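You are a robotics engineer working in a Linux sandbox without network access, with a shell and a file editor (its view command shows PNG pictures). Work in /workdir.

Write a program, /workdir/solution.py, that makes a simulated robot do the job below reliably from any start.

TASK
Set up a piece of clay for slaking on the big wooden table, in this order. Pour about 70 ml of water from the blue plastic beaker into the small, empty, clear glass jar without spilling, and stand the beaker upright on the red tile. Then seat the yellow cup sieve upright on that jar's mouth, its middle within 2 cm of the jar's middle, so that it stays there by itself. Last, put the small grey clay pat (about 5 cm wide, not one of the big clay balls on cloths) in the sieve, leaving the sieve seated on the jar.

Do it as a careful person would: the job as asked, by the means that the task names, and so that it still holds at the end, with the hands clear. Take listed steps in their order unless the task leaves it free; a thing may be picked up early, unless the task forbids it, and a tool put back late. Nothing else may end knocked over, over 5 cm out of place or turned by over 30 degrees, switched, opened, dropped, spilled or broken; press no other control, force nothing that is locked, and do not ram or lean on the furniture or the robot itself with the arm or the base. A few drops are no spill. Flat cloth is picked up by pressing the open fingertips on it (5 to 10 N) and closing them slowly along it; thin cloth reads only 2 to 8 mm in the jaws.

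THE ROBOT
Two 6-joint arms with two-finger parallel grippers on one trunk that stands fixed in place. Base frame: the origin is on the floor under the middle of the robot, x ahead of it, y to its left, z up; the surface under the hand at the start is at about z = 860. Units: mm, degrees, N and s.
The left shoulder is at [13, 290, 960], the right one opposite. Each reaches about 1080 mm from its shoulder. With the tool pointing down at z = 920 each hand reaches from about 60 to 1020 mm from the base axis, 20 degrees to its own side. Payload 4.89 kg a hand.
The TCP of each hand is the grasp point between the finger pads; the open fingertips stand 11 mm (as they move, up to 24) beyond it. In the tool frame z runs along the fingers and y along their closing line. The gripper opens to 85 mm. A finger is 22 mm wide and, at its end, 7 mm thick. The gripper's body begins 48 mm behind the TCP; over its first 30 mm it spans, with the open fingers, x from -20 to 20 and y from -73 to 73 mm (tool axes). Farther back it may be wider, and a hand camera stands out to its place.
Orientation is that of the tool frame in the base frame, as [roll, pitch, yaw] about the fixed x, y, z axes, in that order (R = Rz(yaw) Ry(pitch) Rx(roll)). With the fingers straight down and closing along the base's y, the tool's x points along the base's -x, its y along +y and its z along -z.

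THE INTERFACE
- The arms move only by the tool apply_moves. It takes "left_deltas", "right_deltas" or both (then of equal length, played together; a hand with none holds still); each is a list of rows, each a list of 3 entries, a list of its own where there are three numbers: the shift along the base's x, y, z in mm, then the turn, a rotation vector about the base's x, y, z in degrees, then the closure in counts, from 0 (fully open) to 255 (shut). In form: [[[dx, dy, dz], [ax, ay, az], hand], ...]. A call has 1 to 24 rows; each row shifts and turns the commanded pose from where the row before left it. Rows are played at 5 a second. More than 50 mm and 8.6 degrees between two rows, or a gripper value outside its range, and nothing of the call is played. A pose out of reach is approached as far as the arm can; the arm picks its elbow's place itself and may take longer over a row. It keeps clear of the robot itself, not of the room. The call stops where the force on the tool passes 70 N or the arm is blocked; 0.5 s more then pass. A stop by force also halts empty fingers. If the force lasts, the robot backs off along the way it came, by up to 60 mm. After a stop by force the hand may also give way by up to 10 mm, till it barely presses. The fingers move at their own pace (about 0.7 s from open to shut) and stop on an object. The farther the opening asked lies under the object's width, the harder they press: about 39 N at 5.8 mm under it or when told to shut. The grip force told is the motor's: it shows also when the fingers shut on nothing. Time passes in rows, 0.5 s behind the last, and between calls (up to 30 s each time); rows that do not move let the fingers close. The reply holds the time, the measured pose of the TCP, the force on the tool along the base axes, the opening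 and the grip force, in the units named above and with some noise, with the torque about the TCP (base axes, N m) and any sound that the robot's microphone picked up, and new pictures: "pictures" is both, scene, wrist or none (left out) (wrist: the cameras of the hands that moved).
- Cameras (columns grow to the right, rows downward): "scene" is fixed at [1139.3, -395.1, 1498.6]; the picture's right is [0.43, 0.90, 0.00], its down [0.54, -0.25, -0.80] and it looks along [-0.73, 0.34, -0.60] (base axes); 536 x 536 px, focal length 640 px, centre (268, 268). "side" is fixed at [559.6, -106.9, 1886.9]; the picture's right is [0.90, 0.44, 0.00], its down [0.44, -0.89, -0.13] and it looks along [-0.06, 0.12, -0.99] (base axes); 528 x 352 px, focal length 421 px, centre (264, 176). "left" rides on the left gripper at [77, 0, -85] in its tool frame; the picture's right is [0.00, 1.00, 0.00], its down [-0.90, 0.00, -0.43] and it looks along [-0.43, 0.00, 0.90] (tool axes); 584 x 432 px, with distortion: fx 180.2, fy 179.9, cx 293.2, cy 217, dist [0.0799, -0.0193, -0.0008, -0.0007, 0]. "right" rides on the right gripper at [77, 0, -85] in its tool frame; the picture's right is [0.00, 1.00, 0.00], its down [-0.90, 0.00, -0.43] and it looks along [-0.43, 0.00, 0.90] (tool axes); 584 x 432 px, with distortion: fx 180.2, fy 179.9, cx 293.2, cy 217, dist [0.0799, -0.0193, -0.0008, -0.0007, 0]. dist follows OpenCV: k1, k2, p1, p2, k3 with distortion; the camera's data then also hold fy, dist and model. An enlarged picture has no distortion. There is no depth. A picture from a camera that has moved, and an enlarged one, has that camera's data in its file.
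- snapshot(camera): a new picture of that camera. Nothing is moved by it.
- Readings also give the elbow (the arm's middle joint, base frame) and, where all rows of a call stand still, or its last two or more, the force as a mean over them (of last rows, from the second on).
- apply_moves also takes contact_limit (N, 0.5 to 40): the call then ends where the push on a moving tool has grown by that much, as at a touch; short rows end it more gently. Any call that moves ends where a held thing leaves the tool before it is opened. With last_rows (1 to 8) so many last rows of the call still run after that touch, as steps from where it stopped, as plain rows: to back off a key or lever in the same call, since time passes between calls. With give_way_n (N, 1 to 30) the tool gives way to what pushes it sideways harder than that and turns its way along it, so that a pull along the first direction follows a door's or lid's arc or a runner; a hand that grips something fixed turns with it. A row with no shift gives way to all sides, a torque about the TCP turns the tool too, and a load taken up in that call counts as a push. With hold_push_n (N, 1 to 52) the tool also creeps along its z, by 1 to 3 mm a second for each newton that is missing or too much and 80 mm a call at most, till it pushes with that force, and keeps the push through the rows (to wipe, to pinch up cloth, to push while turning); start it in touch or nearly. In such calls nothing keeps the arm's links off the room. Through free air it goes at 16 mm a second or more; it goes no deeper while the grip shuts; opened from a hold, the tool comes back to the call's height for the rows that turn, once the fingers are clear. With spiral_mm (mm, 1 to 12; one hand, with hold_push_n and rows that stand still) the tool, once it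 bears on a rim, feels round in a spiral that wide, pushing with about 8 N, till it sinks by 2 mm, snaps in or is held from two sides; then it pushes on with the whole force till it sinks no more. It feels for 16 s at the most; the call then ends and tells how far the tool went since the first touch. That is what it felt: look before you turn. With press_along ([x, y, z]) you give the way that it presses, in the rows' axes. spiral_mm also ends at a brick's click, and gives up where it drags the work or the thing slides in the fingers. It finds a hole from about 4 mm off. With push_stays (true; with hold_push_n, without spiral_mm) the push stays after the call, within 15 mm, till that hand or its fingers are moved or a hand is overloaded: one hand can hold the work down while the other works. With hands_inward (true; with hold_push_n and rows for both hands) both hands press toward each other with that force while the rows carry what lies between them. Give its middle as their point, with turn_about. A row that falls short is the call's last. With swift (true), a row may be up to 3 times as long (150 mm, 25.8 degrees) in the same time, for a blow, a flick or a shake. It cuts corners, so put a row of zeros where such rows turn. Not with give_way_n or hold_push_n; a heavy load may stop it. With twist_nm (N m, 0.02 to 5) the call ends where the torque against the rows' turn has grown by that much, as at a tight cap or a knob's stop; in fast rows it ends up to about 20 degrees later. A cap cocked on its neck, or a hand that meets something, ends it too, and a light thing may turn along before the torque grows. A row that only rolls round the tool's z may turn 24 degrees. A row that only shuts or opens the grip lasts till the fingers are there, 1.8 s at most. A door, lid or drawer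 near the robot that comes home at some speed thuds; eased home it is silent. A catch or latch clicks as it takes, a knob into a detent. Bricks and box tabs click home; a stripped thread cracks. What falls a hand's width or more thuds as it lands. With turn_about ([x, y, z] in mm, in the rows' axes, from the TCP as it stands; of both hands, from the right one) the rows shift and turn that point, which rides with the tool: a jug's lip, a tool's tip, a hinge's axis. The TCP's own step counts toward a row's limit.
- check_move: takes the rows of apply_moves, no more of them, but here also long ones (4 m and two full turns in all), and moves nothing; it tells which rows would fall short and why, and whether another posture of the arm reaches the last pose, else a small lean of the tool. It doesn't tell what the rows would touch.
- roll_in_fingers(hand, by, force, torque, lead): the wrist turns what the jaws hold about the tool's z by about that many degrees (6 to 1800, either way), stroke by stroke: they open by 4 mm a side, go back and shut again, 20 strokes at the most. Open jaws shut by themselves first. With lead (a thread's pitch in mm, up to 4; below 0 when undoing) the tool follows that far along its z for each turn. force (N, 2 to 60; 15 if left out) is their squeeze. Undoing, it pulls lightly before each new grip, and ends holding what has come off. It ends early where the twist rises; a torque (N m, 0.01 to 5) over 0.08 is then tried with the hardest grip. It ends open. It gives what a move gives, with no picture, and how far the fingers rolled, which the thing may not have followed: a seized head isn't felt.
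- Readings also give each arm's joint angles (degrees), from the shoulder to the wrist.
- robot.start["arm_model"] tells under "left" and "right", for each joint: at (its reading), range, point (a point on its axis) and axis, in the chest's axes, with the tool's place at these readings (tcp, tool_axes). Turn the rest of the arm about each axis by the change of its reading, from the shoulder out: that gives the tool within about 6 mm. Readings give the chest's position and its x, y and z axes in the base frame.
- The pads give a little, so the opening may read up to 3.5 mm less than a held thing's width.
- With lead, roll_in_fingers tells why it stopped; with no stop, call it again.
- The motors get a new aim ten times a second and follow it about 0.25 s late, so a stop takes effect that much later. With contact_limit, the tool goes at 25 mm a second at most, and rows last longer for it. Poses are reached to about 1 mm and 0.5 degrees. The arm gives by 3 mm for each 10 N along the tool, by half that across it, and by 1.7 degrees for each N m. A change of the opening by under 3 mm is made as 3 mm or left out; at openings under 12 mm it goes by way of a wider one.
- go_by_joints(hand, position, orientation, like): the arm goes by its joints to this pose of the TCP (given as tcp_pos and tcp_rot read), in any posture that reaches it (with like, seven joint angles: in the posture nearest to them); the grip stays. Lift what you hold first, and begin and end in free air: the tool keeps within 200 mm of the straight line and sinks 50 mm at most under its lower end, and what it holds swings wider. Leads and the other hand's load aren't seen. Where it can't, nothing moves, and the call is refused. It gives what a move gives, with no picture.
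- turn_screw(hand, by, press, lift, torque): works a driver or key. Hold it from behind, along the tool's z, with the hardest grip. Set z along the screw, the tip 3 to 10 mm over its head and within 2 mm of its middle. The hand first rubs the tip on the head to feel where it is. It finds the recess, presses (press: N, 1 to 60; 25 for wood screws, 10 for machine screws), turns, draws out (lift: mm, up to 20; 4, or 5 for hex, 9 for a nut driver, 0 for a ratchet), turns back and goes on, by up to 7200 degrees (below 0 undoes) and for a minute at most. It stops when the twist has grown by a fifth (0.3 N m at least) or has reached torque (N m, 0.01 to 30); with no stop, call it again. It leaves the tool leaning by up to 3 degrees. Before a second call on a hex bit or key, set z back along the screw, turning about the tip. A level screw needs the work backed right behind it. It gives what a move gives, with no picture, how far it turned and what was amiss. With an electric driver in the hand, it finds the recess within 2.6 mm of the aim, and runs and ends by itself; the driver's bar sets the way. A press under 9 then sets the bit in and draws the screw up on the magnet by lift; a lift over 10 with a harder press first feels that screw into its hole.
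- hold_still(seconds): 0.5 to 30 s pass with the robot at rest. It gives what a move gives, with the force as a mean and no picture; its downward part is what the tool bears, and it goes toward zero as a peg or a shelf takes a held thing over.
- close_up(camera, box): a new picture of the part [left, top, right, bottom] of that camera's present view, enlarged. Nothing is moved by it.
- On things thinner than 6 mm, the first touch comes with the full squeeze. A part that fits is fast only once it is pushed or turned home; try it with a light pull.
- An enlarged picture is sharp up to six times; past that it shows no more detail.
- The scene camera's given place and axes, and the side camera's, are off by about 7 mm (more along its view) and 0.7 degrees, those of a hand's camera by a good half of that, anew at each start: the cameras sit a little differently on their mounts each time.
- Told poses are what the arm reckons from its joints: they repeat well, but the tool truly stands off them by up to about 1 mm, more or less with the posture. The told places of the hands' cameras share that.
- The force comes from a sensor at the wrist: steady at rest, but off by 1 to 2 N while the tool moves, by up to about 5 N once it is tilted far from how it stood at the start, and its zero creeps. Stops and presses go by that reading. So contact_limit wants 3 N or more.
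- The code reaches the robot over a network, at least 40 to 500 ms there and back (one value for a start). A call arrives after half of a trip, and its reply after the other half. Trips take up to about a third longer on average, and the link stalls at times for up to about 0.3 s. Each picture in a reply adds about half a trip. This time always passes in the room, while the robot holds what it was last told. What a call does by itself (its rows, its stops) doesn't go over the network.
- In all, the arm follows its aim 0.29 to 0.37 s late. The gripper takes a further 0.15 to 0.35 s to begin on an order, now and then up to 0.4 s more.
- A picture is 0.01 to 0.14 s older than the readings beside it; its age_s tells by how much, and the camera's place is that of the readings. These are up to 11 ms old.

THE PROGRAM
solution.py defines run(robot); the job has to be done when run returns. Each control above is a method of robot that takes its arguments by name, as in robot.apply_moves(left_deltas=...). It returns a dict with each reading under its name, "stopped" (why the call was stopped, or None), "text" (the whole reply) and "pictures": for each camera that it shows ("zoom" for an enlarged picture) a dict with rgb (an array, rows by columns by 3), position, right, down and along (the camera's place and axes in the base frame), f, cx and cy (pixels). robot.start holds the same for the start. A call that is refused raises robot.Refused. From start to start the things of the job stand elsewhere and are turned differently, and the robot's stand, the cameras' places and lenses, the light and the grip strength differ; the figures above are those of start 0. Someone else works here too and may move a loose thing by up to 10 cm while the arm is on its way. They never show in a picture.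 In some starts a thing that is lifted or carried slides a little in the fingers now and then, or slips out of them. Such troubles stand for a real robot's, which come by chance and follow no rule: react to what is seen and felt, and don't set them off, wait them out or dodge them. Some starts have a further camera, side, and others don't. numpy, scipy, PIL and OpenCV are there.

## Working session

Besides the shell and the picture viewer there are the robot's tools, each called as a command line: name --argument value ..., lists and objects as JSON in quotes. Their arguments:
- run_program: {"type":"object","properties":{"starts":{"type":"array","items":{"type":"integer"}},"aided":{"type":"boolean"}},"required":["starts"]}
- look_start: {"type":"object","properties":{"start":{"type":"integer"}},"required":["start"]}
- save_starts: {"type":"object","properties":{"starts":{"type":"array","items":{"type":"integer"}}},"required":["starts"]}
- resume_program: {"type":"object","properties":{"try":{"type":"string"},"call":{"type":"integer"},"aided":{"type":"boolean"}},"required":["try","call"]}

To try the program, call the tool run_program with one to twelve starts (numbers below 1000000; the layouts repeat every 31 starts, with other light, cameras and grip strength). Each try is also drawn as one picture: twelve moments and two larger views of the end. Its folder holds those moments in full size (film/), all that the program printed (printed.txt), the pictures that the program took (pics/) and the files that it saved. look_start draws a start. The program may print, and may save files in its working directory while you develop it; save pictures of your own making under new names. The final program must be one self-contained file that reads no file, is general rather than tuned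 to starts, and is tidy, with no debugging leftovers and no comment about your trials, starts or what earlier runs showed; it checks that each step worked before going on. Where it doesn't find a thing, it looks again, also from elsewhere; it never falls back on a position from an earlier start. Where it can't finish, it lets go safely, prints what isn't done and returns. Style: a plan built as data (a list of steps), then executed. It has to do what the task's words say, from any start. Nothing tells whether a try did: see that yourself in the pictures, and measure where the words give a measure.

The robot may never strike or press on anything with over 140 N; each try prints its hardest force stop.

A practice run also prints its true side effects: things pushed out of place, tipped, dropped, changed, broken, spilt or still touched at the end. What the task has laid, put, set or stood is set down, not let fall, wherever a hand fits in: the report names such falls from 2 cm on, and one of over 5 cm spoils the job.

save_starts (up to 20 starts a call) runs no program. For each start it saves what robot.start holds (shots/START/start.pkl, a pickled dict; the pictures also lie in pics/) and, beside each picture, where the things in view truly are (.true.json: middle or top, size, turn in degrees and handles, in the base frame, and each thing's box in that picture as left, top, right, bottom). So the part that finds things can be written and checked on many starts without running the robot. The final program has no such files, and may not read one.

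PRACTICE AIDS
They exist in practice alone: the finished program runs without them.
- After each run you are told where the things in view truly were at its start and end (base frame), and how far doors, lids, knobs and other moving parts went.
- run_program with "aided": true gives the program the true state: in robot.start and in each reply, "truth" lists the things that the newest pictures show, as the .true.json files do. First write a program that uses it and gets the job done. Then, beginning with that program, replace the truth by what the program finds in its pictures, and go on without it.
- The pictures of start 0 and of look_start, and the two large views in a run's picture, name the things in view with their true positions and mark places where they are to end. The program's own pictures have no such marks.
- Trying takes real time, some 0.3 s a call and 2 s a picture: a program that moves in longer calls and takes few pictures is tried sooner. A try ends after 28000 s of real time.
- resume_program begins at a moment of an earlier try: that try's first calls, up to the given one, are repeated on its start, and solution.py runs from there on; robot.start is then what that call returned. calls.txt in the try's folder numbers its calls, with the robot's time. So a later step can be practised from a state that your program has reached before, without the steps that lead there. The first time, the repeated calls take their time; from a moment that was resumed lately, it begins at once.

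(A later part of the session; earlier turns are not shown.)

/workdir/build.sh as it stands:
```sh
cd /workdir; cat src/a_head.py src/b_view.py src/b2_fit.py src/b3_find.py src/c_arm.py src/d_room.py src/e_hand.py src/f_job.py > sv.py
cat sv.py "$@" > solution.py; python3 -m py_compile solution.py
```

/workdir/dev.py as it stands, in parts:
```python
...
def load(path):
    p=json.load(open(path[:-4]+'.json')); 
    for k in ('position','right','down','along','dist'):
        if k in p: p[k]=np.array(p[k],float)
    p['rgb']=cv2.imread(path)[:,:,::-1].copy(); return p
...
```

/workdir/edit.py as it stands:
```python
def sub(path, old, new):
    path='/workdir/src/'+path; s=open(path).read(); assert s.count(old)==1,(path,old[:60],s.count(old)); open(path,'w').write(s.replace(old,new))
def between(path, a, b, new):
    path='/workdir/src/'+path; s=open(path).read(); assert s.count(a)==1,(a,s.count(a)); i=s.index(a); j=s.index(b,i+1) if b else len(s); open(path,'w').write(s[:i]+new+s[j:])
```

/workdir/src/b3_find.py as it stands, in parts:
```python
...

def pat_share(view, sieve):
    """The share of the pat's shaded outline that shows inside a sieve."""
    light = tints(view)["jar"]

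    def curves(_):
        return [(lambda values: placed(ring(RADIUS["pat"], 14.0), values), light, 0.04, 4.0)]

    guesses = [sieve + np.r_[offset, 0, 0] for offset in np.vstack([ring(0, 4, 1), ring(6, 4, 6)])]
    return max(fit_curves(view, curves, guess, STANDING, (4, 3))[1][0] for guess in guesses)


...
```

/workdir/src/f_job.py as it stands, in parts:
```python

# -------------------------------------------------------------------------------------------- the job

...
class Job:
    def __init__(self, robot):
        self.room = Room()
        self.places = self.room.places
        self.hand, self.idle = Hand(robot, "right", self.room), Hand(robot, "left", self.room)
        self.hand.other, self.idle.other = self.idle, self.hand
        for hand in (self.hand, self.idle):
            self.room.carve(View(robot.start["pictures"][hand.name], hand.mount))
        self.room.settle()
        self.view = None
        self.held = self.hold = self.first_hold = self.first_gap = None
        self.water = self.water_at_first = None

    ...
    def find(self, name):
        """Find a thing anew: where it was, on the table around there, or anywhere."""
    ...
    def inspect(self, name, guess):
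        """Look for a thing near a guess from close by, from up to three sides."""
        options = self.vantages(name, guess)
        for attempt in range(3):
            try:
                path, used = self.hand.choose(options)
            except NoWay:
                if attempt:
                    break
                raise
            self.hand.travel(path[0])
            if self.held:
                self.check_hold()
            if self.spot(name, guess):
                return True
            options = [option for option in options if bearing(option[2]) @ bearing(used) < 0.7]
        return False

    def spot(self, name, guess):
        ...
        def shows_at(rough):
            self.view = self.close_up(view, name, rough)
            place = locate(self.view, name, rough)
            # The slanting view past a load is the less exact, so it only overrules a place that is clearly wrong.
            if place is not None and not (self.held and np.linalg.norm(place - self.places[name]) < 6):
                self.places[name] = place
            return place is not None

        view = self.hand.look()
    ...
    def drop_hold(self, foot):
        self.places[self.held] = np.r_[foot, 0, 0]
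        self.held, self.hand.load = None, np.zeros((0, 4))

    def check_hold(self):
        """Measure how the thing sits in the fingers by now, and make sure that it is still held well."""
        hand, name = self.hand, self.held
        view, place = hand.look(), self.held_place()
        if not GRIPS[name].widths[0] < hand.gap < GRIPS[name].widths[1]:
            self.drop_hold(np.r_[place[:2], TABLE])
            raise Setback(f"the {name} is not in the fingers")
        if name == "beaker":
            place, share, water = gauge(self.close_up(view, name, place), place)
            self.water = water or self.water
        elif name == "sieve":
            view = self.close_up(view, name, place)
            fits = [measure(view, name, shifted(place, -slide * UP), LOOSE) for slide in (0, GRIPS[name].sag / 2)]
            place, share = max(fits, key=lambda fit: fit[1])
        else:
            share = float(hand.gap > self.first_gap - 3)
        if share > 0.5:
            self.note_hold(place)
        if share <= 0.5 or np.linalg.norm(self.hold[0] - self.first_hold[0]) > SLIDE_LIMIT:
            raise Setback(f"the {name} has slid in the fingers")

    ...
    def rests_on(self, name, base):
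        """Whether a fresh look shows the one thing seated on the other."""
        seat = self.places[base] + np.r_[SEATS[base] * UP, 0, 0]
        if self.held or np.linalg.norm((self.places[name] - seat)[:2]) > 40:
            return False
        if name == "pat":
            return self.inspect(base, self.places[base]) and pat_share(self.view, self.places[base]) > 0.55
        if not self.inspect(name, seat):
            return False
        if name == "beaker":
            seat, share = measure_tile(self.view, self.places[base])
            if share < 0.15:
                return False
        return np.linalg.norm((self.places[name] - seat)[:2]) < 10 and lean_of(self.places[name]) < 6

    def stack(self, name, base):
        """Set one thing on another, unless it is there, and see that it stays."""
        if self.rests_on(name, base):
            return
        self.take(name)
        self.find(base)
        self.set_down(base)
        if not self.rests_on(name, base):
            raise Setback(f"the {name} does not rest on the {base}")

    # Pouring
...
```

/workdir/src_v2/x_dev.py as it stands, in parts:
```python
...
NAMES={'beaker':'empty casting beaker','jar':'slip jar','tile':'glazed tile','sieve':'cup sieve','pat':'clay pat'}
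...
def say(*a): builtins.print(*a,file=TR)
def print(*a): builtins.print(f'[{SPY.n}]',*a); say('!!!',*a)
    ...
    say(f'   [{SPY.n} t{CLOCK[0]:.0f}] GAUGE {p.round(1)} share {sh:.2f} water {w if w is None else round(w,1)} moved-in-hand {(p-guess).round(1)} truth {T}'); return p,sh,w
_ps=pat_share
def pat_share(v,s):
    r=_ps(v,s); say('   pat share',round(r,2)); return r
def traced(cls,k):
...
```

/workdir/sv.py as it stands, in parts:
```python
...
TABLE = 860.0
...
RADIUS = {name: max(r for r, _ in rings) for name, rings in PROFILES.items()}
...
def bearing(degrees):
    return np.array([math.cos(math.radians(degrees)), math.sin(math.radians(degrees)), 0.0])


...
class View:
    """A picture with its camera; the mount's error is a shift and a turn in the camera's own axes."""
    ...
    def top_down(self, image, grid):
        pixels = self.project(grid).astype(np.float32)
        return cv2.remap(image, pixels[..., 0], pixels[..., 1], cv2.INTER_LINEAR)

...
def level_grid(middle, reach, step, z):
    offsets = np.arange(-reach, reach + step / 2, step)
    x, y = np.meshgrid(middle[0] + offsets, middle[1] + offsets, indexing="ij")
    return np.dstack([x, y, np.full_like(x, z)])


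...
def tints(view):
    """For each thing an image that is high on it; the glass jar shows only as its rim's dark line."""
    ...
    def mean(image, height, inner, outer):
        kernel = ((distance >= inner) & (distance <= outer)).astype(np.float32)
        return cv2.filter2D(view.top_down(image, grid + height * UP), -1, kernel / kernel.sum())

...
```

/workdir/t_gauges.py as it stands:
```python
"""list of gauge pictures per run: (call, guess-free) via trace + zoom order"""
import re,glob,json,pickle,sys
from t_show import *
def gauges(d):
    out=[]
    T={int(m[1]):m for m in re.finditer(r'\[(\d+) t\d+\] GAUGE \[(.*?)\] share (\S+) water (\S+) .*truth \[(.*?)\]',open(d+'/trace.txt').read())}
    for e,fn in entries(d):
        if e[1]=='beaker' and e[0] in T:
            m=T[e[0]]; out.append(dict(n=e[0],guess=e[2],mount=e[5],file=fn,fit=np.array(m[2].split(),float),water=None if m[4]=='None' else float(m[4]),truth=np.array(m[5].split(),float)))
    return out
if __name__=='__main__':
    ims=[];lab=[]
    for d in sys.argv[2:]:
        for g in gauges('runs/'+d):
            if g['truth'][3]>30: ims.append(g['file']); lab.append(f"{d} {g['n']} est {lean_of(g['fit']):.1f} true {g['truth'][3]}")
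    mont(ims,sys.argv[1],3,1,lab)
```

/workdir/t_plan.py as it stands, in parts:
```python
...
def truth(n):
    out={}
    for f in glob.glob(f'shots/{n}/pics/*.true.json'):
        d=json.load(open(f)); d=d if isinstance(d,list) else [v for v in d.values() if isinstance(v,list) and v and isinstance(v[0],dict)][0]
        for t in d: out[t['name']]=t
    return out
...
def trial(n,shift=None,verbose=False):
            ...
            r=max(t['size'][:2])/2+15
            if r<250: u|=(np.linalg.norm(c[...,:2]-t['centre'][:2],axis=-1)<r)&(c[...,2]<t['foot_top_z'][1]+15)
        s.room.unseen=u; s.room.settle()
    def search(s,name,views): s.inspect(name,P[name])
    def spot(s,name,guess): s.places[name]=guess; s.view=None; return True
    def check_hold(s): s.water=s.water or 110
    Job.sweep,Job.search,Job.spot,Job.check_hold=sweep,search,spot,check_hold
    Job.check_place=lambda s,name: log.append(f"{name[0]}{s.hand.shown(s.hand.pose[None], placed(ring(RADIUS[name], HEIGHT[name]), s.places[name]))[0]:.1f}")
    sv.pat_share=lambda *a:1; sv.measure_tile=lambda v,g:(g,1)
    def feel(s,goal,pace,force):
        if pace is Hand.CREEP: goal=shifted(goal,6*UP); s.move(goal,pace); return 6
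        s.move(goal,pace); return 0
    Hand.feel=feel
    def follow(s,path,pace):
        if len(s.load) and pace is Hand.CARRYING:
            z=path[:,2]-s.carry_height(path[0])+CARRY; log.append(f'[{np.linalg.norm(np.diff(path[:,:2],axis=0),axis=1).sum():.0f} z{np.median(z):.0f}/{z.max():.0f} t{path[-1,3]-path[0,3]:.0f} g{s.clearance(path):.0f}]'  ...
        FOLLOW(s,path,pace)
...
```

View /workdir/v/m.png

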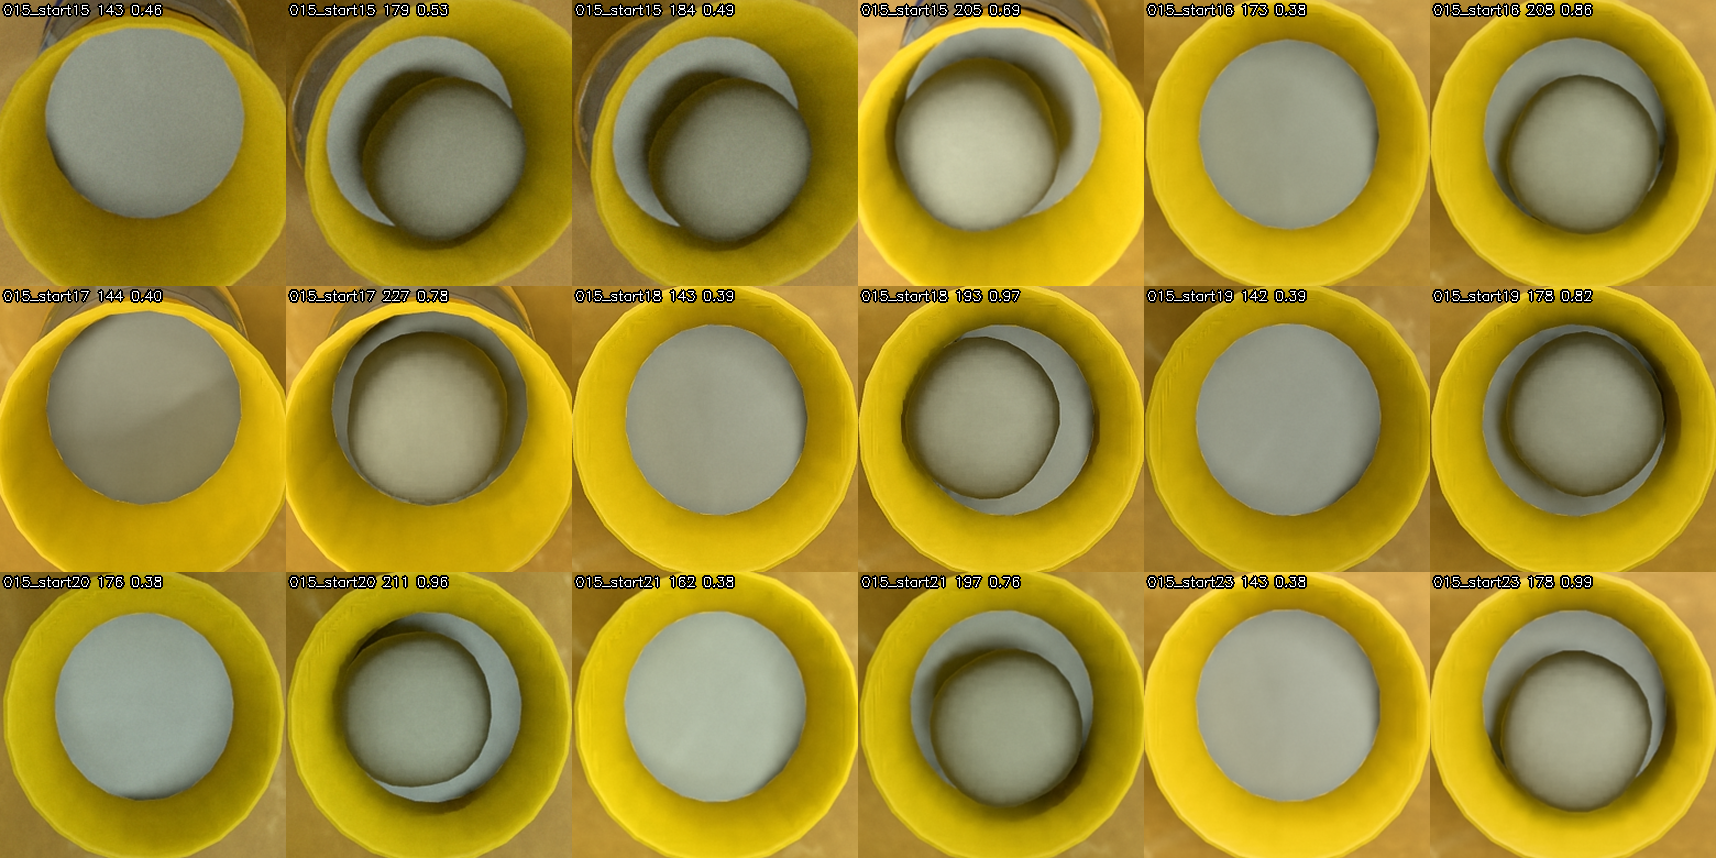

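```bash
cd /workdir; cat > t_pat2.py <<'E'
from t_gauges import *
C=pickle.load(open('v/patcases.pkl','rb')); R={True:[],False:[]}
for d,n,pos,fn,mount,p in C:
    v=View(load(fn),mount); grid=level_grid(p,50,0.5,p[2]+4); r=np.linalg.norm(grid[...,:2]-p[:2],axis=-1)
    light=cv2.GaussianBlur(v.top_down(tints(v)['jar'],grid),(0,0),1)
    bh=cv2.morphologyEx(light,cv2.MORPH_BLACKHAT,cv2.getStructuringElement(cv2.MORPH_ELLIPSE,(41,41)))
    R[pos].append([np.percentile(light[r<28],50)-np.percentile(light[r<28],3),np.percentile(bh[r<28],95),np.percentile(bh[r<28],90),np.mean(bh[r<28]>.15),np.mean(bh[r<26]>.2)])
for k in R: print(k); print(np.sort(np.array(R[k]),axis=0).T.round(2))
E
python3 t_pat2.py
```

```text
True
[[0.45 0.48 0.5  0.5  0.52 0.52 0.53 0.53 0.54 0.54 0.54 0.56 0.56 0.56
  0.59 0.6  0.61 0.62 0.62 0.66 0.66 0.69]
 [0.4  0.46 0.49 0.5  0.5  0.52 0.52 0.52 0.52 0.52 0.53 0.54 0.55 0.55
  0.55 0.55 0.56 0.57 0.59 0.6  0.61 0.65]
 [0.3  0.39 0.4  0.4  0.4  0.41 0.42 0.42 0.43 0.43 0.45 0.46 0.47 0.47
  0.48 0.49 0.5  0.5  0.5  0.52 0.54 0.55]
 [0.22 0.24 0.24 0.25 0.25 0.25 0.26 0.27 0.28 0.3  0.31 0.33 0.35 0.36
  0.36 0.37 0.37 0.37 0.37 0.37 0.37 0.4 ]
 [0.14 0.19 0.19 0.19 0.2  0.2  0.2  0.21 0.21 0.22 0.23 0.23 0.25 0.25
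  0.26 0.26 0.26 0.27 0.29 0.35 0.36 0.36]]
False
[[0.04 0.04 0.05 0.05 0.05 0.05 0.06 0.07 0.07 0.07 0.07 0.07 0.07 0.07
  0.07 0.07 0.07 0.08 0.09 0.11]
 [0.02 0.02 0.02 0.04 0.05 0.05 0.05 0.05 0.05 0.05 0.05 0.05 0.05 0.06
  0.06 0.06 0.06 0.06 0.06 0.08]
 [0.01 0.02 0.02 0.03 0.03 0.03 0.03 0.03 0.03 0.03 0.03 0.03 0.04 0.04
  0.04 0.04 0.04 0.04 0.04 0.06]
 [0.   0.   0.   0.   0.   0.   0.   0.   0.   0.   0.   0.   0.   0.
  0.   0.   0.   0.   0.   0.  ]
 [0.   0.   0.   0.   0.   0.   0.   0.   0.   0.   0.   0.   0.   0.
  0.   0.   0.   0.   0.   0.  ]]
```

```bash
cd /workdir; python3 - <<'E'
from edit import sub,between
between('b3_find.py','def pat_share(view, sieve):','# ------------------------------------------------','''def holds_pat(view, sieve):
    """Whether the pat's shaded edge shows as a dark ring on the sieve's evenly grey mesh."""
    grid = level_grid(sieve, 50, 0.5, sieve[2] + 4)
    light = cv2.GaussianBlur(view.top_down(tints(view)["jar"], grid), (0, 0), 1)
    dark = cv2.morphologyEx(light, cv2.MORPH_BLACKHAT, cv2.getStructuringElement(cv2.MORPH_ELLIPSE, (41, 41)))
    return np.percentile(dark[np.linalg.norm(grid[..., :2] - sieve[:2], axis=-1) < 28], 95) > 0.2


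''')
f='f_job.py'
sub(f,'pat_share(self.view, self.places[base]) > 0.55','holds_pat(self.view, self.places[base])')
sub(f,'''        self.view = None
        self.held =''','''        self.view = None
        self.astray = set()
        self.held =''')
sub(f,'''                self.places[name] = place
            return place is not None''','''                self.places[name] = place
                self.astray.discard(name)
            return place is not None''')
sub(f,'''            self.drop_hold(np.r_[place[:2], TABLE])
''','''            self.drop_hold(np.r_[place[:2], TABLE])
            self.astray.add(name)
''')
sub(f,'''            self.check_hold()
            return
        hand, grip''','''            self.check_hold()
            return
        if name in self.astray:
            self.find(name)
        hand, grip''')
sub(f,'''(self.places[name] - seat)[:2]) > 40:''','''(self.places[name] - seat)[:2]) > RADIUS[base] + 25:''')
sub(f,'''        if not self.rests_on(name, base):
            raise''','''        if not self.rests_on(name, base):
            self.astray.add(name)
            raise''')
sub('x_dev.py','''_ps=pat_share
def pat_share(v,s):
    r=_ps(v,s); say('   pat share',round(r,2)); return r''','''_ps=holds_pat
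def holds_pat(v,s):
    r=_ps(v,s); say('   pat share',r); return r''')
E
sed -i 's/sv.pat_share=lambda \*a:1/sv.holds_pat=lambda *a:1/' t_plan.py; sh build.sh src/x_dev.py
cat > t_near.py <<'E'
from t_plan import *
name,dist=sys.argv[1],float(sys.argv[2])
for n in map(int,sys.argv[3:]):
    T=truth(n); j=np.array(T['slip jar']['centre'][:2]); p=np.array(T[NAMES[name]]['centre'][:2])
    for a in range(0,360,45): trial(n,{name:(j+dist*bearing(a)[:2]-p).round()})
E
(python3 t_near.py pat 70 15 > v/a.txt &); python3 t_near.py pat 70 20 | cut -c1-330; sleep 10; cut -c1-330 v/a.txt
```

```text
20 {'pat': array([236., -21.])} 13s rows 460 . . j0.7 j0.6 !About 70 ml have gone into the jar.! . . t0.0 . . j0.4 !All steps are done.!
20 {'pat': array([215.,  28.])} 13s rows 458 . . j0.7 j0.6 !About 70 ml have gone into the jar.! . . t0.0 . . j0.4 !All steps are done.!
20 {'pat': array([166.,  49.])} 13s rows 457 . . j0.7 j0.6 !About 70 ml have gone into the jar.! . . t0.0 . . j0.4 !All steps are done.!
20 {'pat': array([117.,  28.])} 13s rows 457 . . j0.7 j0.6 !About 70 ml have gone into the jar.! . . t0.0 . . j0.4 !All steps are done.!
20 {'pat': array([ 96., -21.])} 12s rows 455 . . j0.7 j0.6 !About 70 ml have gone into the jar.! . . t0.0 . . j0.4 !All steps are done.!
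20 {'pat': array([117., -70.])} 16s rows 476 . . j0.7 j0.6 !About 70 ml have gone into the jar.! . . t0.0 . . j0.4 !All steps are done.!
20 {'pat': array([166., -91.])} 14s rows 518 . . j0.7 j0.6 !About 70 ml have gone into the jar.! . . t0.0 . . j0.4 !All steps are done.!
20 {'pat': array([215., -70.])} 13s rows 462 . . j0.7 j0.6 !About 70 ml have gone into the jar.! . . t0.0 . . j0.4 !All steps are done.!
15 {'pat': array([330., -52.])} 12s rows 448 . . j0.7 j0.6 !About 70 ml have gone into the jar.! . . t0.0 . . j0.4 !All steps are done.!
15 {'pat': array([309.,  -3.])} 13s rows 448 . . j0.7 j0.6 !About 70 ml have gone into the jar.! . . t0.0 . . j0.4 !All steps are done.!
15 {'pat': array([260.,  18.])} 13s rows 443 . . j0.7 j0.6 !About 70 ml have gone into the jar.! . . t0.0 . . j0.4 !All steps are done.!
15 {'pat': array([211.,  -3.])} 15s rows 453 . . j0.7 j0.6 !About 70 ml have gone into the jar.! . . t0.0 . . j0.4 !All steps are done.!
15 {'pat': array([190., -52.])} 14s rows 456 . . j0.7 j0.6 !About 70 ml have gone into the jar.! . . t0.0 . . j0.4 !All steps are done.!
15 {'pat': array([ 211., -101.])} 12s rows 449 . . j0.7 j0.6 !About 70 ml have gone into the jar.! . . t0.0 . . j0.4 !All steps are done.!
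15 {'pat': array([ 260., -122.])} 18s rows 684 . . j0.7 j0.6 !About 70 ml have gone into the jar.! . . t0.0 . !seat the sieve on the jar: the right arm has no room for the move! . . [204 z91/91 t-195 g41] j0.4 !All steps are done.!
15 {'pat': array([ 309., -101.])} 12s rows 442 . . j0.7 j0.6 !About 70 ml have gone into the jar.! . . t0.0 . . j0.4 !All steps are done.!
```

```bash
cd /workdir; python3 - <<'E'
s=open('t_plan.py').read()
s=s.replace("sv.holds_pat=lambda *a:1","sv.holds_pat=lambda v,*a:v['pat'][2]>880").replace("s.view=None; return True","s.view=s.places; return True")
open('t_plan.py','w').write(s)
E
(python3 t_near.py pat 70 15 > v/a.txt &); python3 t_near.py pat 70 20 | sed 's/.*t0.0//' | cut -c1-330; sleep 20; sed 's/.*t0.0//' v/a.txt | cut -c1-330
```

```text
 . . j0.4 !put the pat in the sieve: the right arm has no room for the move! !put the pat in the sieve: the left arm has no room for the move! !put the pat in the sieve: the right arm has no room for the move! !put the pat in the sieve: the left arm has no room for the move! !put the pat in the sieve: the right arm has no room f
 . . j0.4 !put the pat in the sieve: the right arm has no room for the move! !put the pat in the sieve: the left arm has no room for the move! !put the pat in the sieve: the right arm has no room for the move! !put the pat in the sieve: the left arm has no room for the move! !put the pat in the sieve: the right arm has no room f
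 . . j0.4 . [189 z127/127 t-0 g31] s0.6 !All steps are done.!
 . . j0.4 . [188 z127/127 t15 g31] s0.6 !All steps are done.!
 . . j0.4 . . s0.4 !All steps are done.!
 . . j0.4 . . s0.4 !All steps are done.!
 . . j0.4 . . s0.4 !All steps are done.!
 . . j0.4 . . s0.4 !All steps are done.!
 . . j0.4 !put the pat in the sieve: the right arm has no room for the move! !put the pat in the sieve: the left arm has no room for the move! !put the pat in the sieve: the right arm has no room for the move! !put the pat in the sieve: the left arm has no room for the move! !put the pat in the sieve: the right arm has no room f
 . . j0.4 !put the pat in the sieve: the right arm has no room for the move! . [189 z127/127 t0 g31] s0.6 !All steps are done.!
 . . j0.4 !put the pat in the sieve: the right arm has no room for the move! . [189 z127/127 t-0 g31] s0.6 !All steps are done.!
 . . j0.4 . [189 z127/127 t0 g31] s0.6 !All steps are done.!
 . . j0.4 . [188 z127/127 t15 g31] s0.6 !All steps are done.!
 . . j0.4 . . s0.4 !All steps are done.!
 . !seat the sieve on the jar: the right arm has no room for the move! . . [204 z91/91 t-195 g41] j0.4 . [189 z127/127 t0 g31] s0.6 !All steps are done.!
 . . j0.4 . . s0.4 !All steps are done.!
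```

```bash
cd /workdir; cat > t_mc.py <<'E'
from t_plan import *
from scipy.spatial import Delaunay
L=[truth(n) for n in range(31)]
def xy(T,k): return np.array(T[NAMES[k]]['centre'][:2])
if sys.argv[1]=='info':
    for k in NAMES:
        P=np.array([xy(T,k) for T in L]); print(k,P.min(0),P.max(0))
    for a,b in itertools.combinations(NAMES,2): print(a,b,round(min(np.linalg.norm(xy(T,a)-xy(T,b)) for T in L)),end='; ')
    sys.exit()
rng=np.random.default_rng(int(sys.argv[1]))
H={k:Delaunay(np.array([xy(T,k) for T in L])) for k in ('beaker','tile','pat')}
for it in range(int(sys.argv[2])):
    n=int(rng.integers(31)); T=L[n]
    others=[(np.array(t['centre'][:2]),max(t['size'][:2])/2) for k,t in T.items() if k not in NAMES.values() and 'size' in t and max(t['size'][:2])<500]
    while True:
        P={k:xy(T,k) for k in NAMES}
        for k in H:
            while True:
                P[k]=rng.uniform([200,-400],[900,400])
                if H[k].find_simplex(P[k])>=0: break
        k=list(NAMES)[rng.integers(5)]; P[k]=P[k]+rng.uniform(50,100)*bearing(rng.uniform(0,360))[:2]
        if all(np.linalg.norm(P[a]-P[b])>RADIUS[a]+RADIUS[b]+20 for a,b in itertools.combinations(NAMES,2)) and all(np.linalg.norm(P[a]-c)>r+RADIUS[a] for a in P for c,r in others) and all(p[0]>225 for p in P.values()): break
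    print('P',{k:v.round().astype(int).tolist() for k,v in P.items()},end=' ')
    trial(n,{k:P[k]-xy(T,k) for k in P})
E
python3 t_mc.py info; echo; (timeout 540 python3 t_mc.py 1 40 > v/a.txt &); timeout 540 python3 t_mc.py 2 40 > v/b.txt; sleep 3; cat v/a.txt v/b.txt | wc -l; cat v/a.txt v/b.txt | grep -c "All steps"; cat v/a.txt v/b.txt | grep -E "arm has|Not done" | sed -E "s/\{'beaker': array.*\)\}//; s/!About[^!]*!//" | cut -c1-420
```

```text
beaker [ 264. -224.] [684.  80.]
jar [ 805. -165.] [806. -15.]
tile [ 231. -199.] [563. 194.]
sieve [450.  50.] [450. 200.]
pat [ 425. -191.] [843. 209.]
beaker jar 125; beaker tile 131; beaker sieve 117; beaker pat 107; jar tile 245; jar sieve 415; jar pat 95; tile sieve 119; tile pat 134; sieve pat 114; 
73
73
```

```bash
cd /workdir; sh build.sh src/x_dev.py && echo built; grep -n "astray\|holds_pat\|POUR_HEAD\|DOSE_SLACK\|let_go" solution.py | cut -c1-150; pgrep -fa "t_mc|t_near" || echo "no jobs left"
```

```text
built
351:def holds_pat(view, sieve):
770:POUR_HEAD = 3.2
771:DOSE_SLACK = 5.0
786:        self.astray = set()
873:                self.astray.discard(name)
918:            self.astray.add(name)
946:        if name in self.astray:
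1052:            return self.inspect(base, self.places[base]) and holds_pat(self.view, self.places[base])
1069:            self.astray.add(name)
1094:        ready, last = tilt_for(self.water, 0) - 12, tilt_for(keep, POUR_HEAD)
1122:            if self.water > keep + DOSE_SLACK:
1124:        if self.water > keep + DOSE_SLACK:
1147:    def let_go(self):
1187:                job.let_go()
1259:_ps=holds_pat
1260:def holds_pat(v,s):
no jobs left
```

run_program --starts '[20,11,24,25,26,27,28,29,30,7,1,2]' --aided true

```text
start 20: the program ran to its end; ended at 349 s after 233 calls; force stops 0; side effects: none; picture: runs/016_start20/film.png
truly, at the start (base frame, mm): empty casting beaker middle [473.0, -65.0, 910.0], turned 63.0 degrees; slip jar middle [806.0, -165.0, 889.0], turned 180.0 degrees; glazed tile middle [240.0, 65.0, 864.0], turned 150.0 degrees; cup sieve middle [450.0, 50.0, 883.0], turned 180.0 degrees; clay pat middle [640.0, -144.0, 874.0], turned 98.0 degrees; clay ball middle [561.0, -564.0, 958.0]; window side turntable plate middle [578.0, -544.0, 911.0], turned to 0.0 degrees (shut 0.0, open 360.0); calico cloth middle [570.0, -560.0, 921.0], its own corners [[753.0, -509.0, 911.0], [518.0, -381.0, 915.0], [406.0, -602.0, 882.0], [622.0, -716.0, 876.0]], 100% lying open; window side turntable middle [578.0, -544.0, 879.0], turned -180.0 degrees; paint palette middle [370.0, 450.0, 867.0], turned -156.0 degrees
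truly, at the end (base frame, mm): empty casting beaker middle [240.0, 65.0, 919.0], turned 90.0 degrees; slip jar middle [806.0, -165.0, 889.0], turned -180.0 degrees; glazed tile middle [240.0, 65.0, 864.0], turned 150.0 degrees; cup sieve middle [806.0, -164.0, 941.0], turned -17.0 degrees; clay pat middle [809.0, -163.0, 936.0], turned 51.0 degrees; bisque bowl middle [350.0, 600.0, 891.0], turned 160.0 degrees; paint brush middle [370.0, 710.0, 864.0], turned -171.0 degrees; underglaze pen middle [370.0, 735.0, 864.0], turned 179.0 degrees; paint palette middle [370.0, 450.0, 867.0], turned -156.0 degrees
truly, parts that move: window side turntable plate turns from 0 (shut) to 360 (open) degrees: 0 at the start, 0 to 0 on the way, 0 at the end
[109] About 69 ml have gone into the jar.
[138] MOVED sieve [450.  50. 860.   0.] -> [531.  48. 860.   0.] tcp [463.4, -3.4, 944.4]
[233] All steps are done.
[233] real 1104 cpu 48

start 11: the program ran to its end; ended at 352 s after 203 calls; force stops 0; side effects: none; picture: runs/016_start11/film.png
truly, at the start (base frame, mm): empty casting beaker middle [607.0, -214.0, 910.0], turned -128.0 degrees; slip jar middle [806.0, -115.0, 889.0], turned 180.0 degrees; glazed tile middle [259.0, -170.0, 864.0], turned -34.0 degrees; cup sieve middle [450.0, 100.0, 883.0], turned 180.0 degrees; clay pat middle [843.0, -28.0, 874.0], turned 148.0 degrees; clay ball middle [561.0, -514.0, 958.0]; calico cloth middle [570.0, -510.0, 921.0], its own corners [[753.0, -459.0, 911.0], [518.0, -331.0, 915.0], [406.0, -552.0, 882.0], [622.0, -666.0, 876.0]], 100% lying open; window side turntable plate middle [578.0, -494.0, 911.0], turned to 0.0 degrees (shut 0.0, open 360.0); window side turntable middle [578.0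, -494.0, 879.0], turned -180.0 degrees
truly, at the end (base frame, mm): empty casting beaker middle [260.0, -170.0, 919.0], turned -135.0 degrees; slip jar middle [806.0, -115.0, 889.0], turned -180.0 degrees; glazed tile middle [259.0, -170.0, 864.0], turned -34.0 degrees; cup sieve middle [805.0, -110.0, 941.0], turned 82.0 degrees; clay pat middle [799.0, -114.0, 936.0], turned -147.0 degrees; clay ball middle [561.0, -514.0, 958.0]; calico cloth middle [570.0, -510.0, 921.0], its own corners [[753.0, -459.0, 911.0], [518.0, -331.0, 915.0], [406.0, -552.0, 882.0], [622.0, -666.0, 876.0]], 100% lying open; window side turntable plate middle [578.0, -494.0, 911.0], turned to 0.0 degrees (shut 0.0, open 360.0)
truly, parts that move: window side turntable plate turns from 0 (shut) to 360 (open) degrees: 0 at the start, 0 to 0 on the way, 0 at the end
[80] About 68 ml have gone into the jar.
[142] Could not yet put the pat in the sieve: the right arm has no room for the move
[203] All steps are done.
[203] real 969 cpu 38

start 24: the program ran to its end; ended at 274 s after 186 calls; force stops 0; side effects: none; picture: runs/016_start24/film.png
truly, at the start (base frame, mm): empty casting beaker middle [497.0, -127.0, 910.0], turned 180.0 degrees; slip jar middle [806.0, -115.0, 889.0], turned 180.0 degrees; glazed tile middle [333.0, -150.0, 864.0], turned 160.0 degrees; cup sieve middle [450.0, 100.0, 883.0], turned 180.0 degrees; clay pat middle [652.0, -101.0, 874.0], turned -6.0 degrees; clay ball middle [561.0, -514.0, 958.0]; window side turntable plate middle [578.0, -494.0, 911.0], turned to 0.0 degrees (shut 0.0, open 360.0); calico cloth middle [569.0, -510.0, 921.0], its own corners [[753.0, -459.0, 911.0], [518.0, -331.0, 915.0], [406.0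, -552.0, 882.0], [622.0, -666.0, 876.0]], 100% lying open; window side turntable middle [578.0, -494.0, 879.0], turned 180.0 degrees
truly, at the end (base frame, mm): empty casting beaker middle [333.0, -150.0, 919.0], turned -164.0 degrees; slip jar middle [806.0, -115.0, 889.0], turned 180.0 degrees; glazed tile middle [333.0, -150.0, 864.0], turned 160.0 degrees; cup sieve middle [805.0, -118.0, 941.0], turned 126.0 degrees; clay pat middle [800.0, -113.0, 936.0], turned -9.0 degrees; bisque bowl middle [350.0, 650.0, 891.0], turned 160.0 degrees; paint palette middle [370.0, 500.0, 867.0], turned -156.0 degrees; paint brush middle [370.0, 760.0, 864.0], turned -171.0 degrees; underglaze pen middle [370.0, 785.0, 864.0], turned 179.0 degrees
truly, parts that move: window side turntable plate turns from 0 (shut) to 360 (open) degrees: 0 at the start, 0 to 0 on the way, 0 at the end
[80] About 66 ml have gone into the jar.
[186] All steps are done.
[186] real 868 cpu 35

start 25: the program ran to its end; ended at 281 s after 214 calls; force stops 0; side effects: none; picture: runs/016_start25/film.png
truly, at the start (base frame, mm): empty casting beaker middle [655.0, -198.0, 910.0], turned -89.0 degrees; slip jar middle [806.0, -115.0, 889.0], turned 180.0 degrees; glazed tile middle [252.0, -99.0, 864.0], turned -3.0 degrees; cup sieve middle [450.0, 100.0, 883.0], turned 180.0 degrees; clay pat middle [659.0, 6.0, 874.0], turned -85.0 degrees; clay ball middle [561.0, -514.0, 958.0]; window side turntable plate middle [578.0, -494.0, 911.0], turned to 0.0 degrees (shut 0.0, open 360.0); calico cloth middle [569.0, -510.0, 921.0], its own corners [[753.0, -459.0, 911.0], [518.0, -331.0, 915.0], [406.0, -552.0, 882.0], [622.0, -666.0, 876.0]], 100% lying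 open; window side turntable middle [578.0, -494.0, 879.0], turned 180.0 degrees
truly, at the end (base frame, mm): empty casting beaker middle [251.0, -99.0, 919.0], turned -75.0 degrees; slip jar middle [806.0, -115.0, 889.0], turned 180.0 degrees; glazed tile middle [252.0, -99.0, 864.0], turned -3.0 degrees; cup sieve middle [806.0, -115.0, 941.0], turned 137.0 degrees; clay pat middle [804.0, -109.0, 936.0], turned -87.0 degrees; bisque bowl middle [350.0, 650.0, 891.0], turned 160.0 degrees; paint palette middle [370.0, 500.0, 867.0], turned -156.0 degrees; paint brush middle [370.0, 760.0, 864.0], turned -171.0 degrees; underglaze pen middle [370.0, 785.0, 864.0], turned 179.0 degrees
truly, parts that move: window side turntable plate turns from 0 (shut) to 360 (open) degrees: 0 at the start, 0 to 0 on the way, 0 at the end
[108] About 76 ml have gone into the jar.
[214] All steps are done.
[214] real 941 cpu 39

start 26: the program ran to its end; ended at 397 s after 262 calls; force stops 0; side effects: none; picture: runs/016_start26/film.png
truly, at the start (base frame, mm): empty casting beaker middle [425.0, -214.0, 910.0], turned 123.0 degrees; slip jar middle [805.0, -165.0, 889.0], turned 180.0 degrees; glazed tile middle [257.0, 11.0, 864.0], turned 39.0 degrees; cup sieve middle [450.0, 50.0, 883.0], turned 180.0 degrees; clay pat middle [774.0, 2.0, 874.0], turned 52.0 degrees; paint palette middle [370.0, 450.0, 867.0], turned -156.0 degrees
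truly, at the end (base frame, mm): empty casting beaker middle [257.0, 11.0, 919.0], turned 168.0 degrees; slip jar middle [805.0, -165.0, 889.0], turned -180.0 degrees; glazed tile middle [257.0, 11.0, 864.0], turned 39.0 degrees; cup sieve middle [804.0, -169.0, 941.0], turned 11.0 degrees; clay pat middle [811.0, -167.0, 936.0], turned 5.0 degrees; clay ball middle [561.0, -564.0, 958.0]; calico cloth middle [569.0, -560.0, 921.0], its own corners [[753.0, -509.0, 911.0], [518.0, -381.0, 915.0], [406.0, -602.0, 882.0], [622.0, -716.0, 876.0]], 100% lying open; window side turntable plate middle [578.0, -544.0, 911.0], turned to 0.0 degrees (shut 0.0, open 360.0); window side turntable middle [578.0, -544.0, 879.0], turned 180.0 degrees
truly, parts that move: window side turntable plate turns from 0 (shut) to 360 (open) degrees: 0 at the start, 0 to 0 on the way, 0 at the end
[108] About 69 ml have gone into the jar.
[193] Could not yet put the pat in the sieve: the right arm has no room for the move
[262] All steps are done.
[262] real 1237 cpu 48

start 27: the program ran to its end; ended at 322 s after 213 calls; force stops 0; side effects: none; picture: runs/016_start27/film.png
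truly, at the start (base frame, mm): empty casting beaker middle [682.0, -133.0, 910.0], turned 79.0 degrees; slip jar middle [806.0, -15.0, 889.0], turned 180.0 degrees; glazed tile middle [299.0, -78.0, 864.0], turned 50.0 degrees; cup sieve middle [450.0, 200.0, 883.0], turned 180.0 degrees; clay pat middle [429.0, -44.0, 874.0], turned -127.0 degrees; clay ball middle [561.0, -414.0, 958.0]; calico cloth middle [570.0, -410.0, 921.0], its own corners [[753.0, -359.0, 911.0], [518.0, -231.0, 915.0], [406.0, -452.0, 882.0], [622.0, -566.0, 876.0]], 100% lying open; window side turntable plate middle [578.0, -394.0, 911.0], turned to 0.0 degrees (shut 0.0, open 360.0); window side turntable middle [578.0, -394.0, 879.0], turned -180.0 degrees
truly, at the end (base frame, mm): empty casting beaker middle [299.0, -78.0, 919.0], turned 79.0 degrees; slip jar middle [806.0, -15.0, 889.0], turned 180.0 degrees; glazed tile middle [299.0, -78.0, 864.0], turned 50.0 degrees; cup sieve middle [808.0, -13.0, 941.0], turned -60.0 degrees; clay pat middle [813.0, -9.0, 936.0], turned -71.0 degrees; paint palette middle [370.0, 600.0, 867.0], turned -156.0 degrees; bisque bowl middle [350.0, 750.0, 891.0], turned 160.0 degrees
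truly, parts that move: window side turntable plate turns from 0 (shut) to 360 (open) degrees: 0 at the start, 0 to 0 on the way, 0 at the end
[108] About 73 ml have gone into the jar.
[213] All steps are done.
[213] real 990 cpu 38

start 28: the program ran to its end; ended at 381 s after 242 calls; force stops 0; side effects: none; picture: runs/016_start28/film.png
truly, at the start (base frame, mm): empty casting beaker middle [438.0, 80.0, 910.0], turned -73.0 degrees; slip jar middle [806.0, -15.0, 889.0], turned 180.0 degrees; glazed tile middle [320.0, -139.0, 864.0], turned -145.0 degrees; cup sieve middle [450.0, 200.0, 883.0], turned 180.0 degrees; clay pat middle [691.0, 74.0, 874.0], turned 14.0 degrees; clay ball middle [561.0, -414.0, 958.0]; window side turntable plate middle [578.0, -394.0, 911.0], turned to 0.0 degrees (shut 0.0, open 360.0); calico cloth middle [569.0, -410.0, 921.0], its own corners [[753.0, -359.0, 911.0], [518.0, -231.0, 915.0], [406.0, -452.0, 882.0], [622.0, -566.0, 876.0]], 100% lying open; window side turntable middle [578.0, -394.0, 879.0], turned 180.0 degrees; paint palette middle [370.0, 600.0, 867.0], turned -156.0 degrees
truly, at the end (base frame, mm): empty casting beaker middle [320.0, -138.0, 919.0], turned -60.0 degrees; slip jar middle [806.0, -15.0, 889.0], turned 180.0 degrees; glazed tile middle [320.0, -139.0, 864.0], turned -145.0 degrees; cup sieve middle [805.0, -14.0, 941.0], turned 112.0 degrees; clay pat middle [800.0, -10.0, 936.0], turned -43.0 degrees; paint palette middle [370.0, 600.0, 867.0], turned -156.0 degrees; bisque bowl middle [350.0, 750.0, 891.0], turned 160.0 degrees; clay ball middle [561.0, -414.0, 958.0]; calico cloth middle [569.0, -410.0, 921.0], its own corners [[753.0, -359.0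, 911.0], [518.0, -231.0, 915.0], [406.0, -452.0, 882.0], [622.0, -566.0, 876.0]], 100% lying open; window side turntable plate middle [578.0, -394.0, 911.0], turned to 0.0 degrees (shut 0.0, open 360.0)
truly, parts that move: window side turntable plate turns from 0 (shut) to 360 (open) degrees: 0 at the start, 0 to 0 on the way, 0 at the end
[110] Could not yet pour 70 ml into the jar: the beaker has slid in the fingers
[136] About 73 ml have gone into the jar.
[242] All steps are done.
[242] real 1147 cpu 39

start 29: the program ran to its end; ended at 307 s after 215 calls; force stops 0; side effects: none; picture: runs/016_start29/film.png
truly, at the start (base frame, mm): empty casting beaker middle [672.0, -215.0, 910.0], turned 105.0 degrees; slip jar middle [806.0, -115.0, 889.0], turned 180.0 degrees; glazed tile middle [255.0, 37.0, 864.0], turned -126.0 degrees; cup sieve middle [450.0, 100.0, 883.0], turned 180.0 degrees; clay pat middle [785.0, 173.0, 874.0], turned -26.0 degrees; clay ball middle [561.0, -514.0, 958.0]; window side turntable plate middle [578.0, -494.0, 911.0], turned to 0.0 degrees (shut 0.0, open 360.0); calico cloth middle [569.0, -510.0, 921.0], its own corners [[753.0, -459.0, 911.0], [518.0, -331.0, 915.0], [406.0, -552.0, 882.0], [622.0, -666.0, 876.0]], 100% lying open; window side turntable middle [578.0, -494.0, 879.0], turned 180.0 degrees
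truly, at the end (base frame, mm): empty casting beaker middle [255.0, 37.0, 919.0], turned 90.0 degrees; slip jar middle [806.0, -115.0, 889.0], turned 180.0 degrees; glazed tile middle [255.0, 37.0, 864.0], turned -126.0 degrees; cup sieve middle [806.0, -116.0, 941.0], turned 91.0 degrees; clay pat middle [802.0, -112.0, 936.0], turned 166.0 degrees; bisque bowl middle [350.0, 650.0, 891.0], turned 160.0 degrees; paint palette middle [370.0, 500.0, 867.0], turned -156.0 degrees; paint brush middle [370.0, 760.0, 864.0], turned -171.0 degrees; underglaze pen middle [370.0, 785.0, 864.0], turned 179.0 degrees
truly, parts that move: window side turntable plate turns from 0 (shut) to 360 (open) degrees: 0 at the start, 0 to 0 on the way, 0 at the end
[108] About 70 ml have gone into the jar.
[215] All steps are done.
[215] real 1007 cpu 38

start 30: the program ran to its end; ended at 398 s after 230 calls; force stops 0; side effects: none; picture: runs/016_start30/film.png
truly, at the start (base frame, mm): empty casting beaker middle [264.0, -176.0, 910.0], turned -70.0 degrees; slip jar middle [806.0, -15.0, 889.0], turned 180.0 degrees; glazed tile middle [500.0, -22.0, 864.0], turned 117.0 degrees; cup sieve middle [450.0, 200.0, 883.0], turned 180.0 degrees; clay pat middle [664.0, 19.0, 874.0], turned 165.0 degrees; clay ball middle [561.0, -414.0, 958.0]; window side turntable plate middle [578.0, -394.0, 911.0], turned to 0.0 degrees (shut 0.0, open 360.0); calico cloth middle [569.0, -410.0, 921.0], its own corners [[753.0, -359.0, 911.0], [518.0, -231.0, 915.0], [406.0, -452.0, 882.0], [622.0, -566.0, 876.0]], 100% lying open; window side turntable middle [578.0, -394.0, 879.0], turned 180.0 degrees
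truly, at the end (base frame, mm): empty casting beaker middle [500.0, -22.0, 919.0], turned 69.0 degrees; slip jar middle [806.0, -15.0, 889.0], turned 180.0 degrees; glazed tile middle [500.0, -22.0, 864.0], turned 117.0 degrees; cup sieve middle [806.0, -11.0, 941.0], turned 84.0 degrees; clay pat middle [808.0, -14.0, 936.0], turned 146.0 degrees; paint palette middle [370.0, 600.0, 867.0], turned -156.0 degrees; bisque bowl middle [350.0, 750.0, 891.0], turned 160.0 degrees; clay ball middle [561.0, -414.0, 958.0]
truly, parts that move: window side turntable plate turns from 0 (shut) to 360 (open) degrees: 0 at the start, 0 to 0 on the way, 0 at the end
[109] About 78 ml have gone into the jar.
[178] MOVED pat [664.  19. 860.   0.] -> [693. -35. 860.   0.] tcp [674.6, 24.9, 932.9]
[230] All steps are done.
[230] real 1154 cpu 41

start 7: the program ran to its end; ended at 251 s after 186 calls; force stops 0; side effects: none; picture: runs/016_start7/film.png
truly, at the start (base frame, mm): empty casting beaker middle [600.0, -118.0, 910.0], turned -52.0 degrees; slip jar middle [806.0, -15.0, 889.0], turned 180.0 degrees; glazed tile middle [273.0, 1.0, 864.0], turned -163.0 degrees; cup sieve middle [450.0, 200.0, 883.0], turned 180.0 degrees; clay pat middle [557.0, 161.0, 874.0], turned 154.0 degrees; clay ball middle [561.0, -414.0, 958.0]; window side turntable plate middle [578.0, -394.0, 911.0], turned to 0.0 degrees (shut 0.0, open 360.0); calico cloth middle [569.0, -410.0, 921.0], its own corners [[753.0, -359.0, 911.0], [518.0, -231.0, 915.0], [406.0, -452.0, 882.0], [622.0, -566.0, 876.0]], 100% lying open; window side turntable middle [578.0, -394.0, 879.0], turned 180.0 degrees; paint palette middle [370.0, 600.0, 867.0], turned -156.0 degrees
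truly, at the end (base frame, mm): empty casting beaker middle [273.0, 1.0, 919.0], turned 22.0 degrees; slip jar middle [806.0, -15.0, 889.0], turned 180.0 degrees; glazed tile middle [273.0, 1.0, 864.0], turned -163.0 degrees; cup sieve middle [806.0, -17.0, 941.0], turned -166.0 degrees; clay pat middle [802.0, -12.0, 936.0], turned 153.0 degrees; paint palette middle [370.0, 600.0, 867.0], turned -156.0 degrees; bisque bowl middle [350.0, 750.0, 891.0], turned 160.0 degrees
truly, parts that move: window side turntable plate turns from 0 (shut) to 360 (open) degrees: 0 at the start, 0 to 0 on the way, 0 at the end
[81] About 66 ml have gone into the jar.
[186] All steps are done.
[186] real 781 cpu 32

start 1: the program ran to its end; ended at 353 s after 214 calls; force stops 0; side effects: none; picture: runs/016_start1/film.png
truly, at the start (base frame, mm): empty casting beaker middle [399.0, -118.0, 910.0], turned -146.0 degrees; slip jar middle [806.0, -65.0, 889.0], turned 180.0 degrees; glazed tile middle [291.0, 97.0, 864.0], turned 129.0 degrees; cup sieve middle [450.0, 150.0, 883.0], turned 180.0 degrees; clay pat middle [633.0, 146.0, 874.0], turned 175.0 degrees; paint palette middle [370.0, 550.0, 867.0], turned -156.0 degrees; clay ball middle [561.0, -464.0, 958.0]
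truly, at the end (base frame, mm): empty casting beaker middle [292.0, 97.0, 919.0], turned -160.0 degrees; slip jar middle [806.0, -65.0, 889.0], turned 180.0 degrees; glazed tile middle [291.0, 97.0, 864.0], turned 129.0 degrees; cup sieve middle [807.0, -67.0, 941.0], turned -61.0 degrees; clay pat middle [801.0, -63.0, 936.0], turned 124.0 degrees; bisque bowl middle [350.0, 700.0, 891.0], turned 160.0 degrees; paint palette middle [370.0, 550.0, 867.0], turned -156.0 degrees; paint brush middle [370.0, 810.0, 864.0], turned -171.0 degrees; underglaze pen middle [370.0, 835.0, 864.0], turned 179.0 degrees
truly, parts that move: window side turntable plate turns from 0 (shut) to 360 (open) degrees: 0 at the start, 0 to 0 on the way, 0 at the end
[108] About 73 ml have gone into the jar.
[214] All steps are done.
[214] real 1039 cpu 37

start 2: the program ran to its end; ended at 395 s after 309 calls; force stops 0; side effects: none; picture: runs/016_start2/film.png
truly, at the start (base frame, mm): empty casting beaker middle [561.0, -106.0, 910.0], turned 96.0 degrees; slip jar middle [806.0, -115.0, 889.0], turned 180.0 degrees; glazed tile middle [384.0, -110.0, 864.0], turned 127.0 degrees; cup sieve middle [450.0, 100.0, 883.0], turned 180.0 degrees; clay pat middle [563.0, 114.0, 874.0], turned -28.0 degrees; paint palette middle [370.0, 500.0, 867.0], turned -156.0 degrees
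truly, at the end (base frame, mm): empty casting beaker middle [384.0, -110.0, 919.0], turned -115.0 degrees; slip jar middle [806.0, -115.0, 889.0], turned 180.0 degrees; glazed tile middle [384.0, -110.0, 864.0], turned 127.0 degrees; cup sieve middle [806.0, -117.0, 941.0], turned 67.0 degrees; clay pat middle [807.0, -119.0, 936.0], turned -59.0 degrees; bisque bowl middle [350.0, 650.0, 891.0], turned 160.0 degrees; paint palette middle [370.0, 500.0, 867.0], turned -156.0 degrees; paint brush middle [370.0, 760.0, 864.0], turned -171.0 degrees; underglaze pen middle [370.0, 785.0, 864.0], turned 179.0 degrees
truly, parts that move: window side turntable plate turns from 0 (shut) to 360 (open) degrees: 0 at the start, 0 to 0 on the way, 0 at the end
[137] About 67 ml have gone into the jar.
[187] Could not yet seat the sieve on the jar: the sieve has slid in the fingers
[217] Could not yet seat the sieve on the jar: the sieve has slid in the fingers
[309] All steps are done.
[309] real 1319 cpu 53
```

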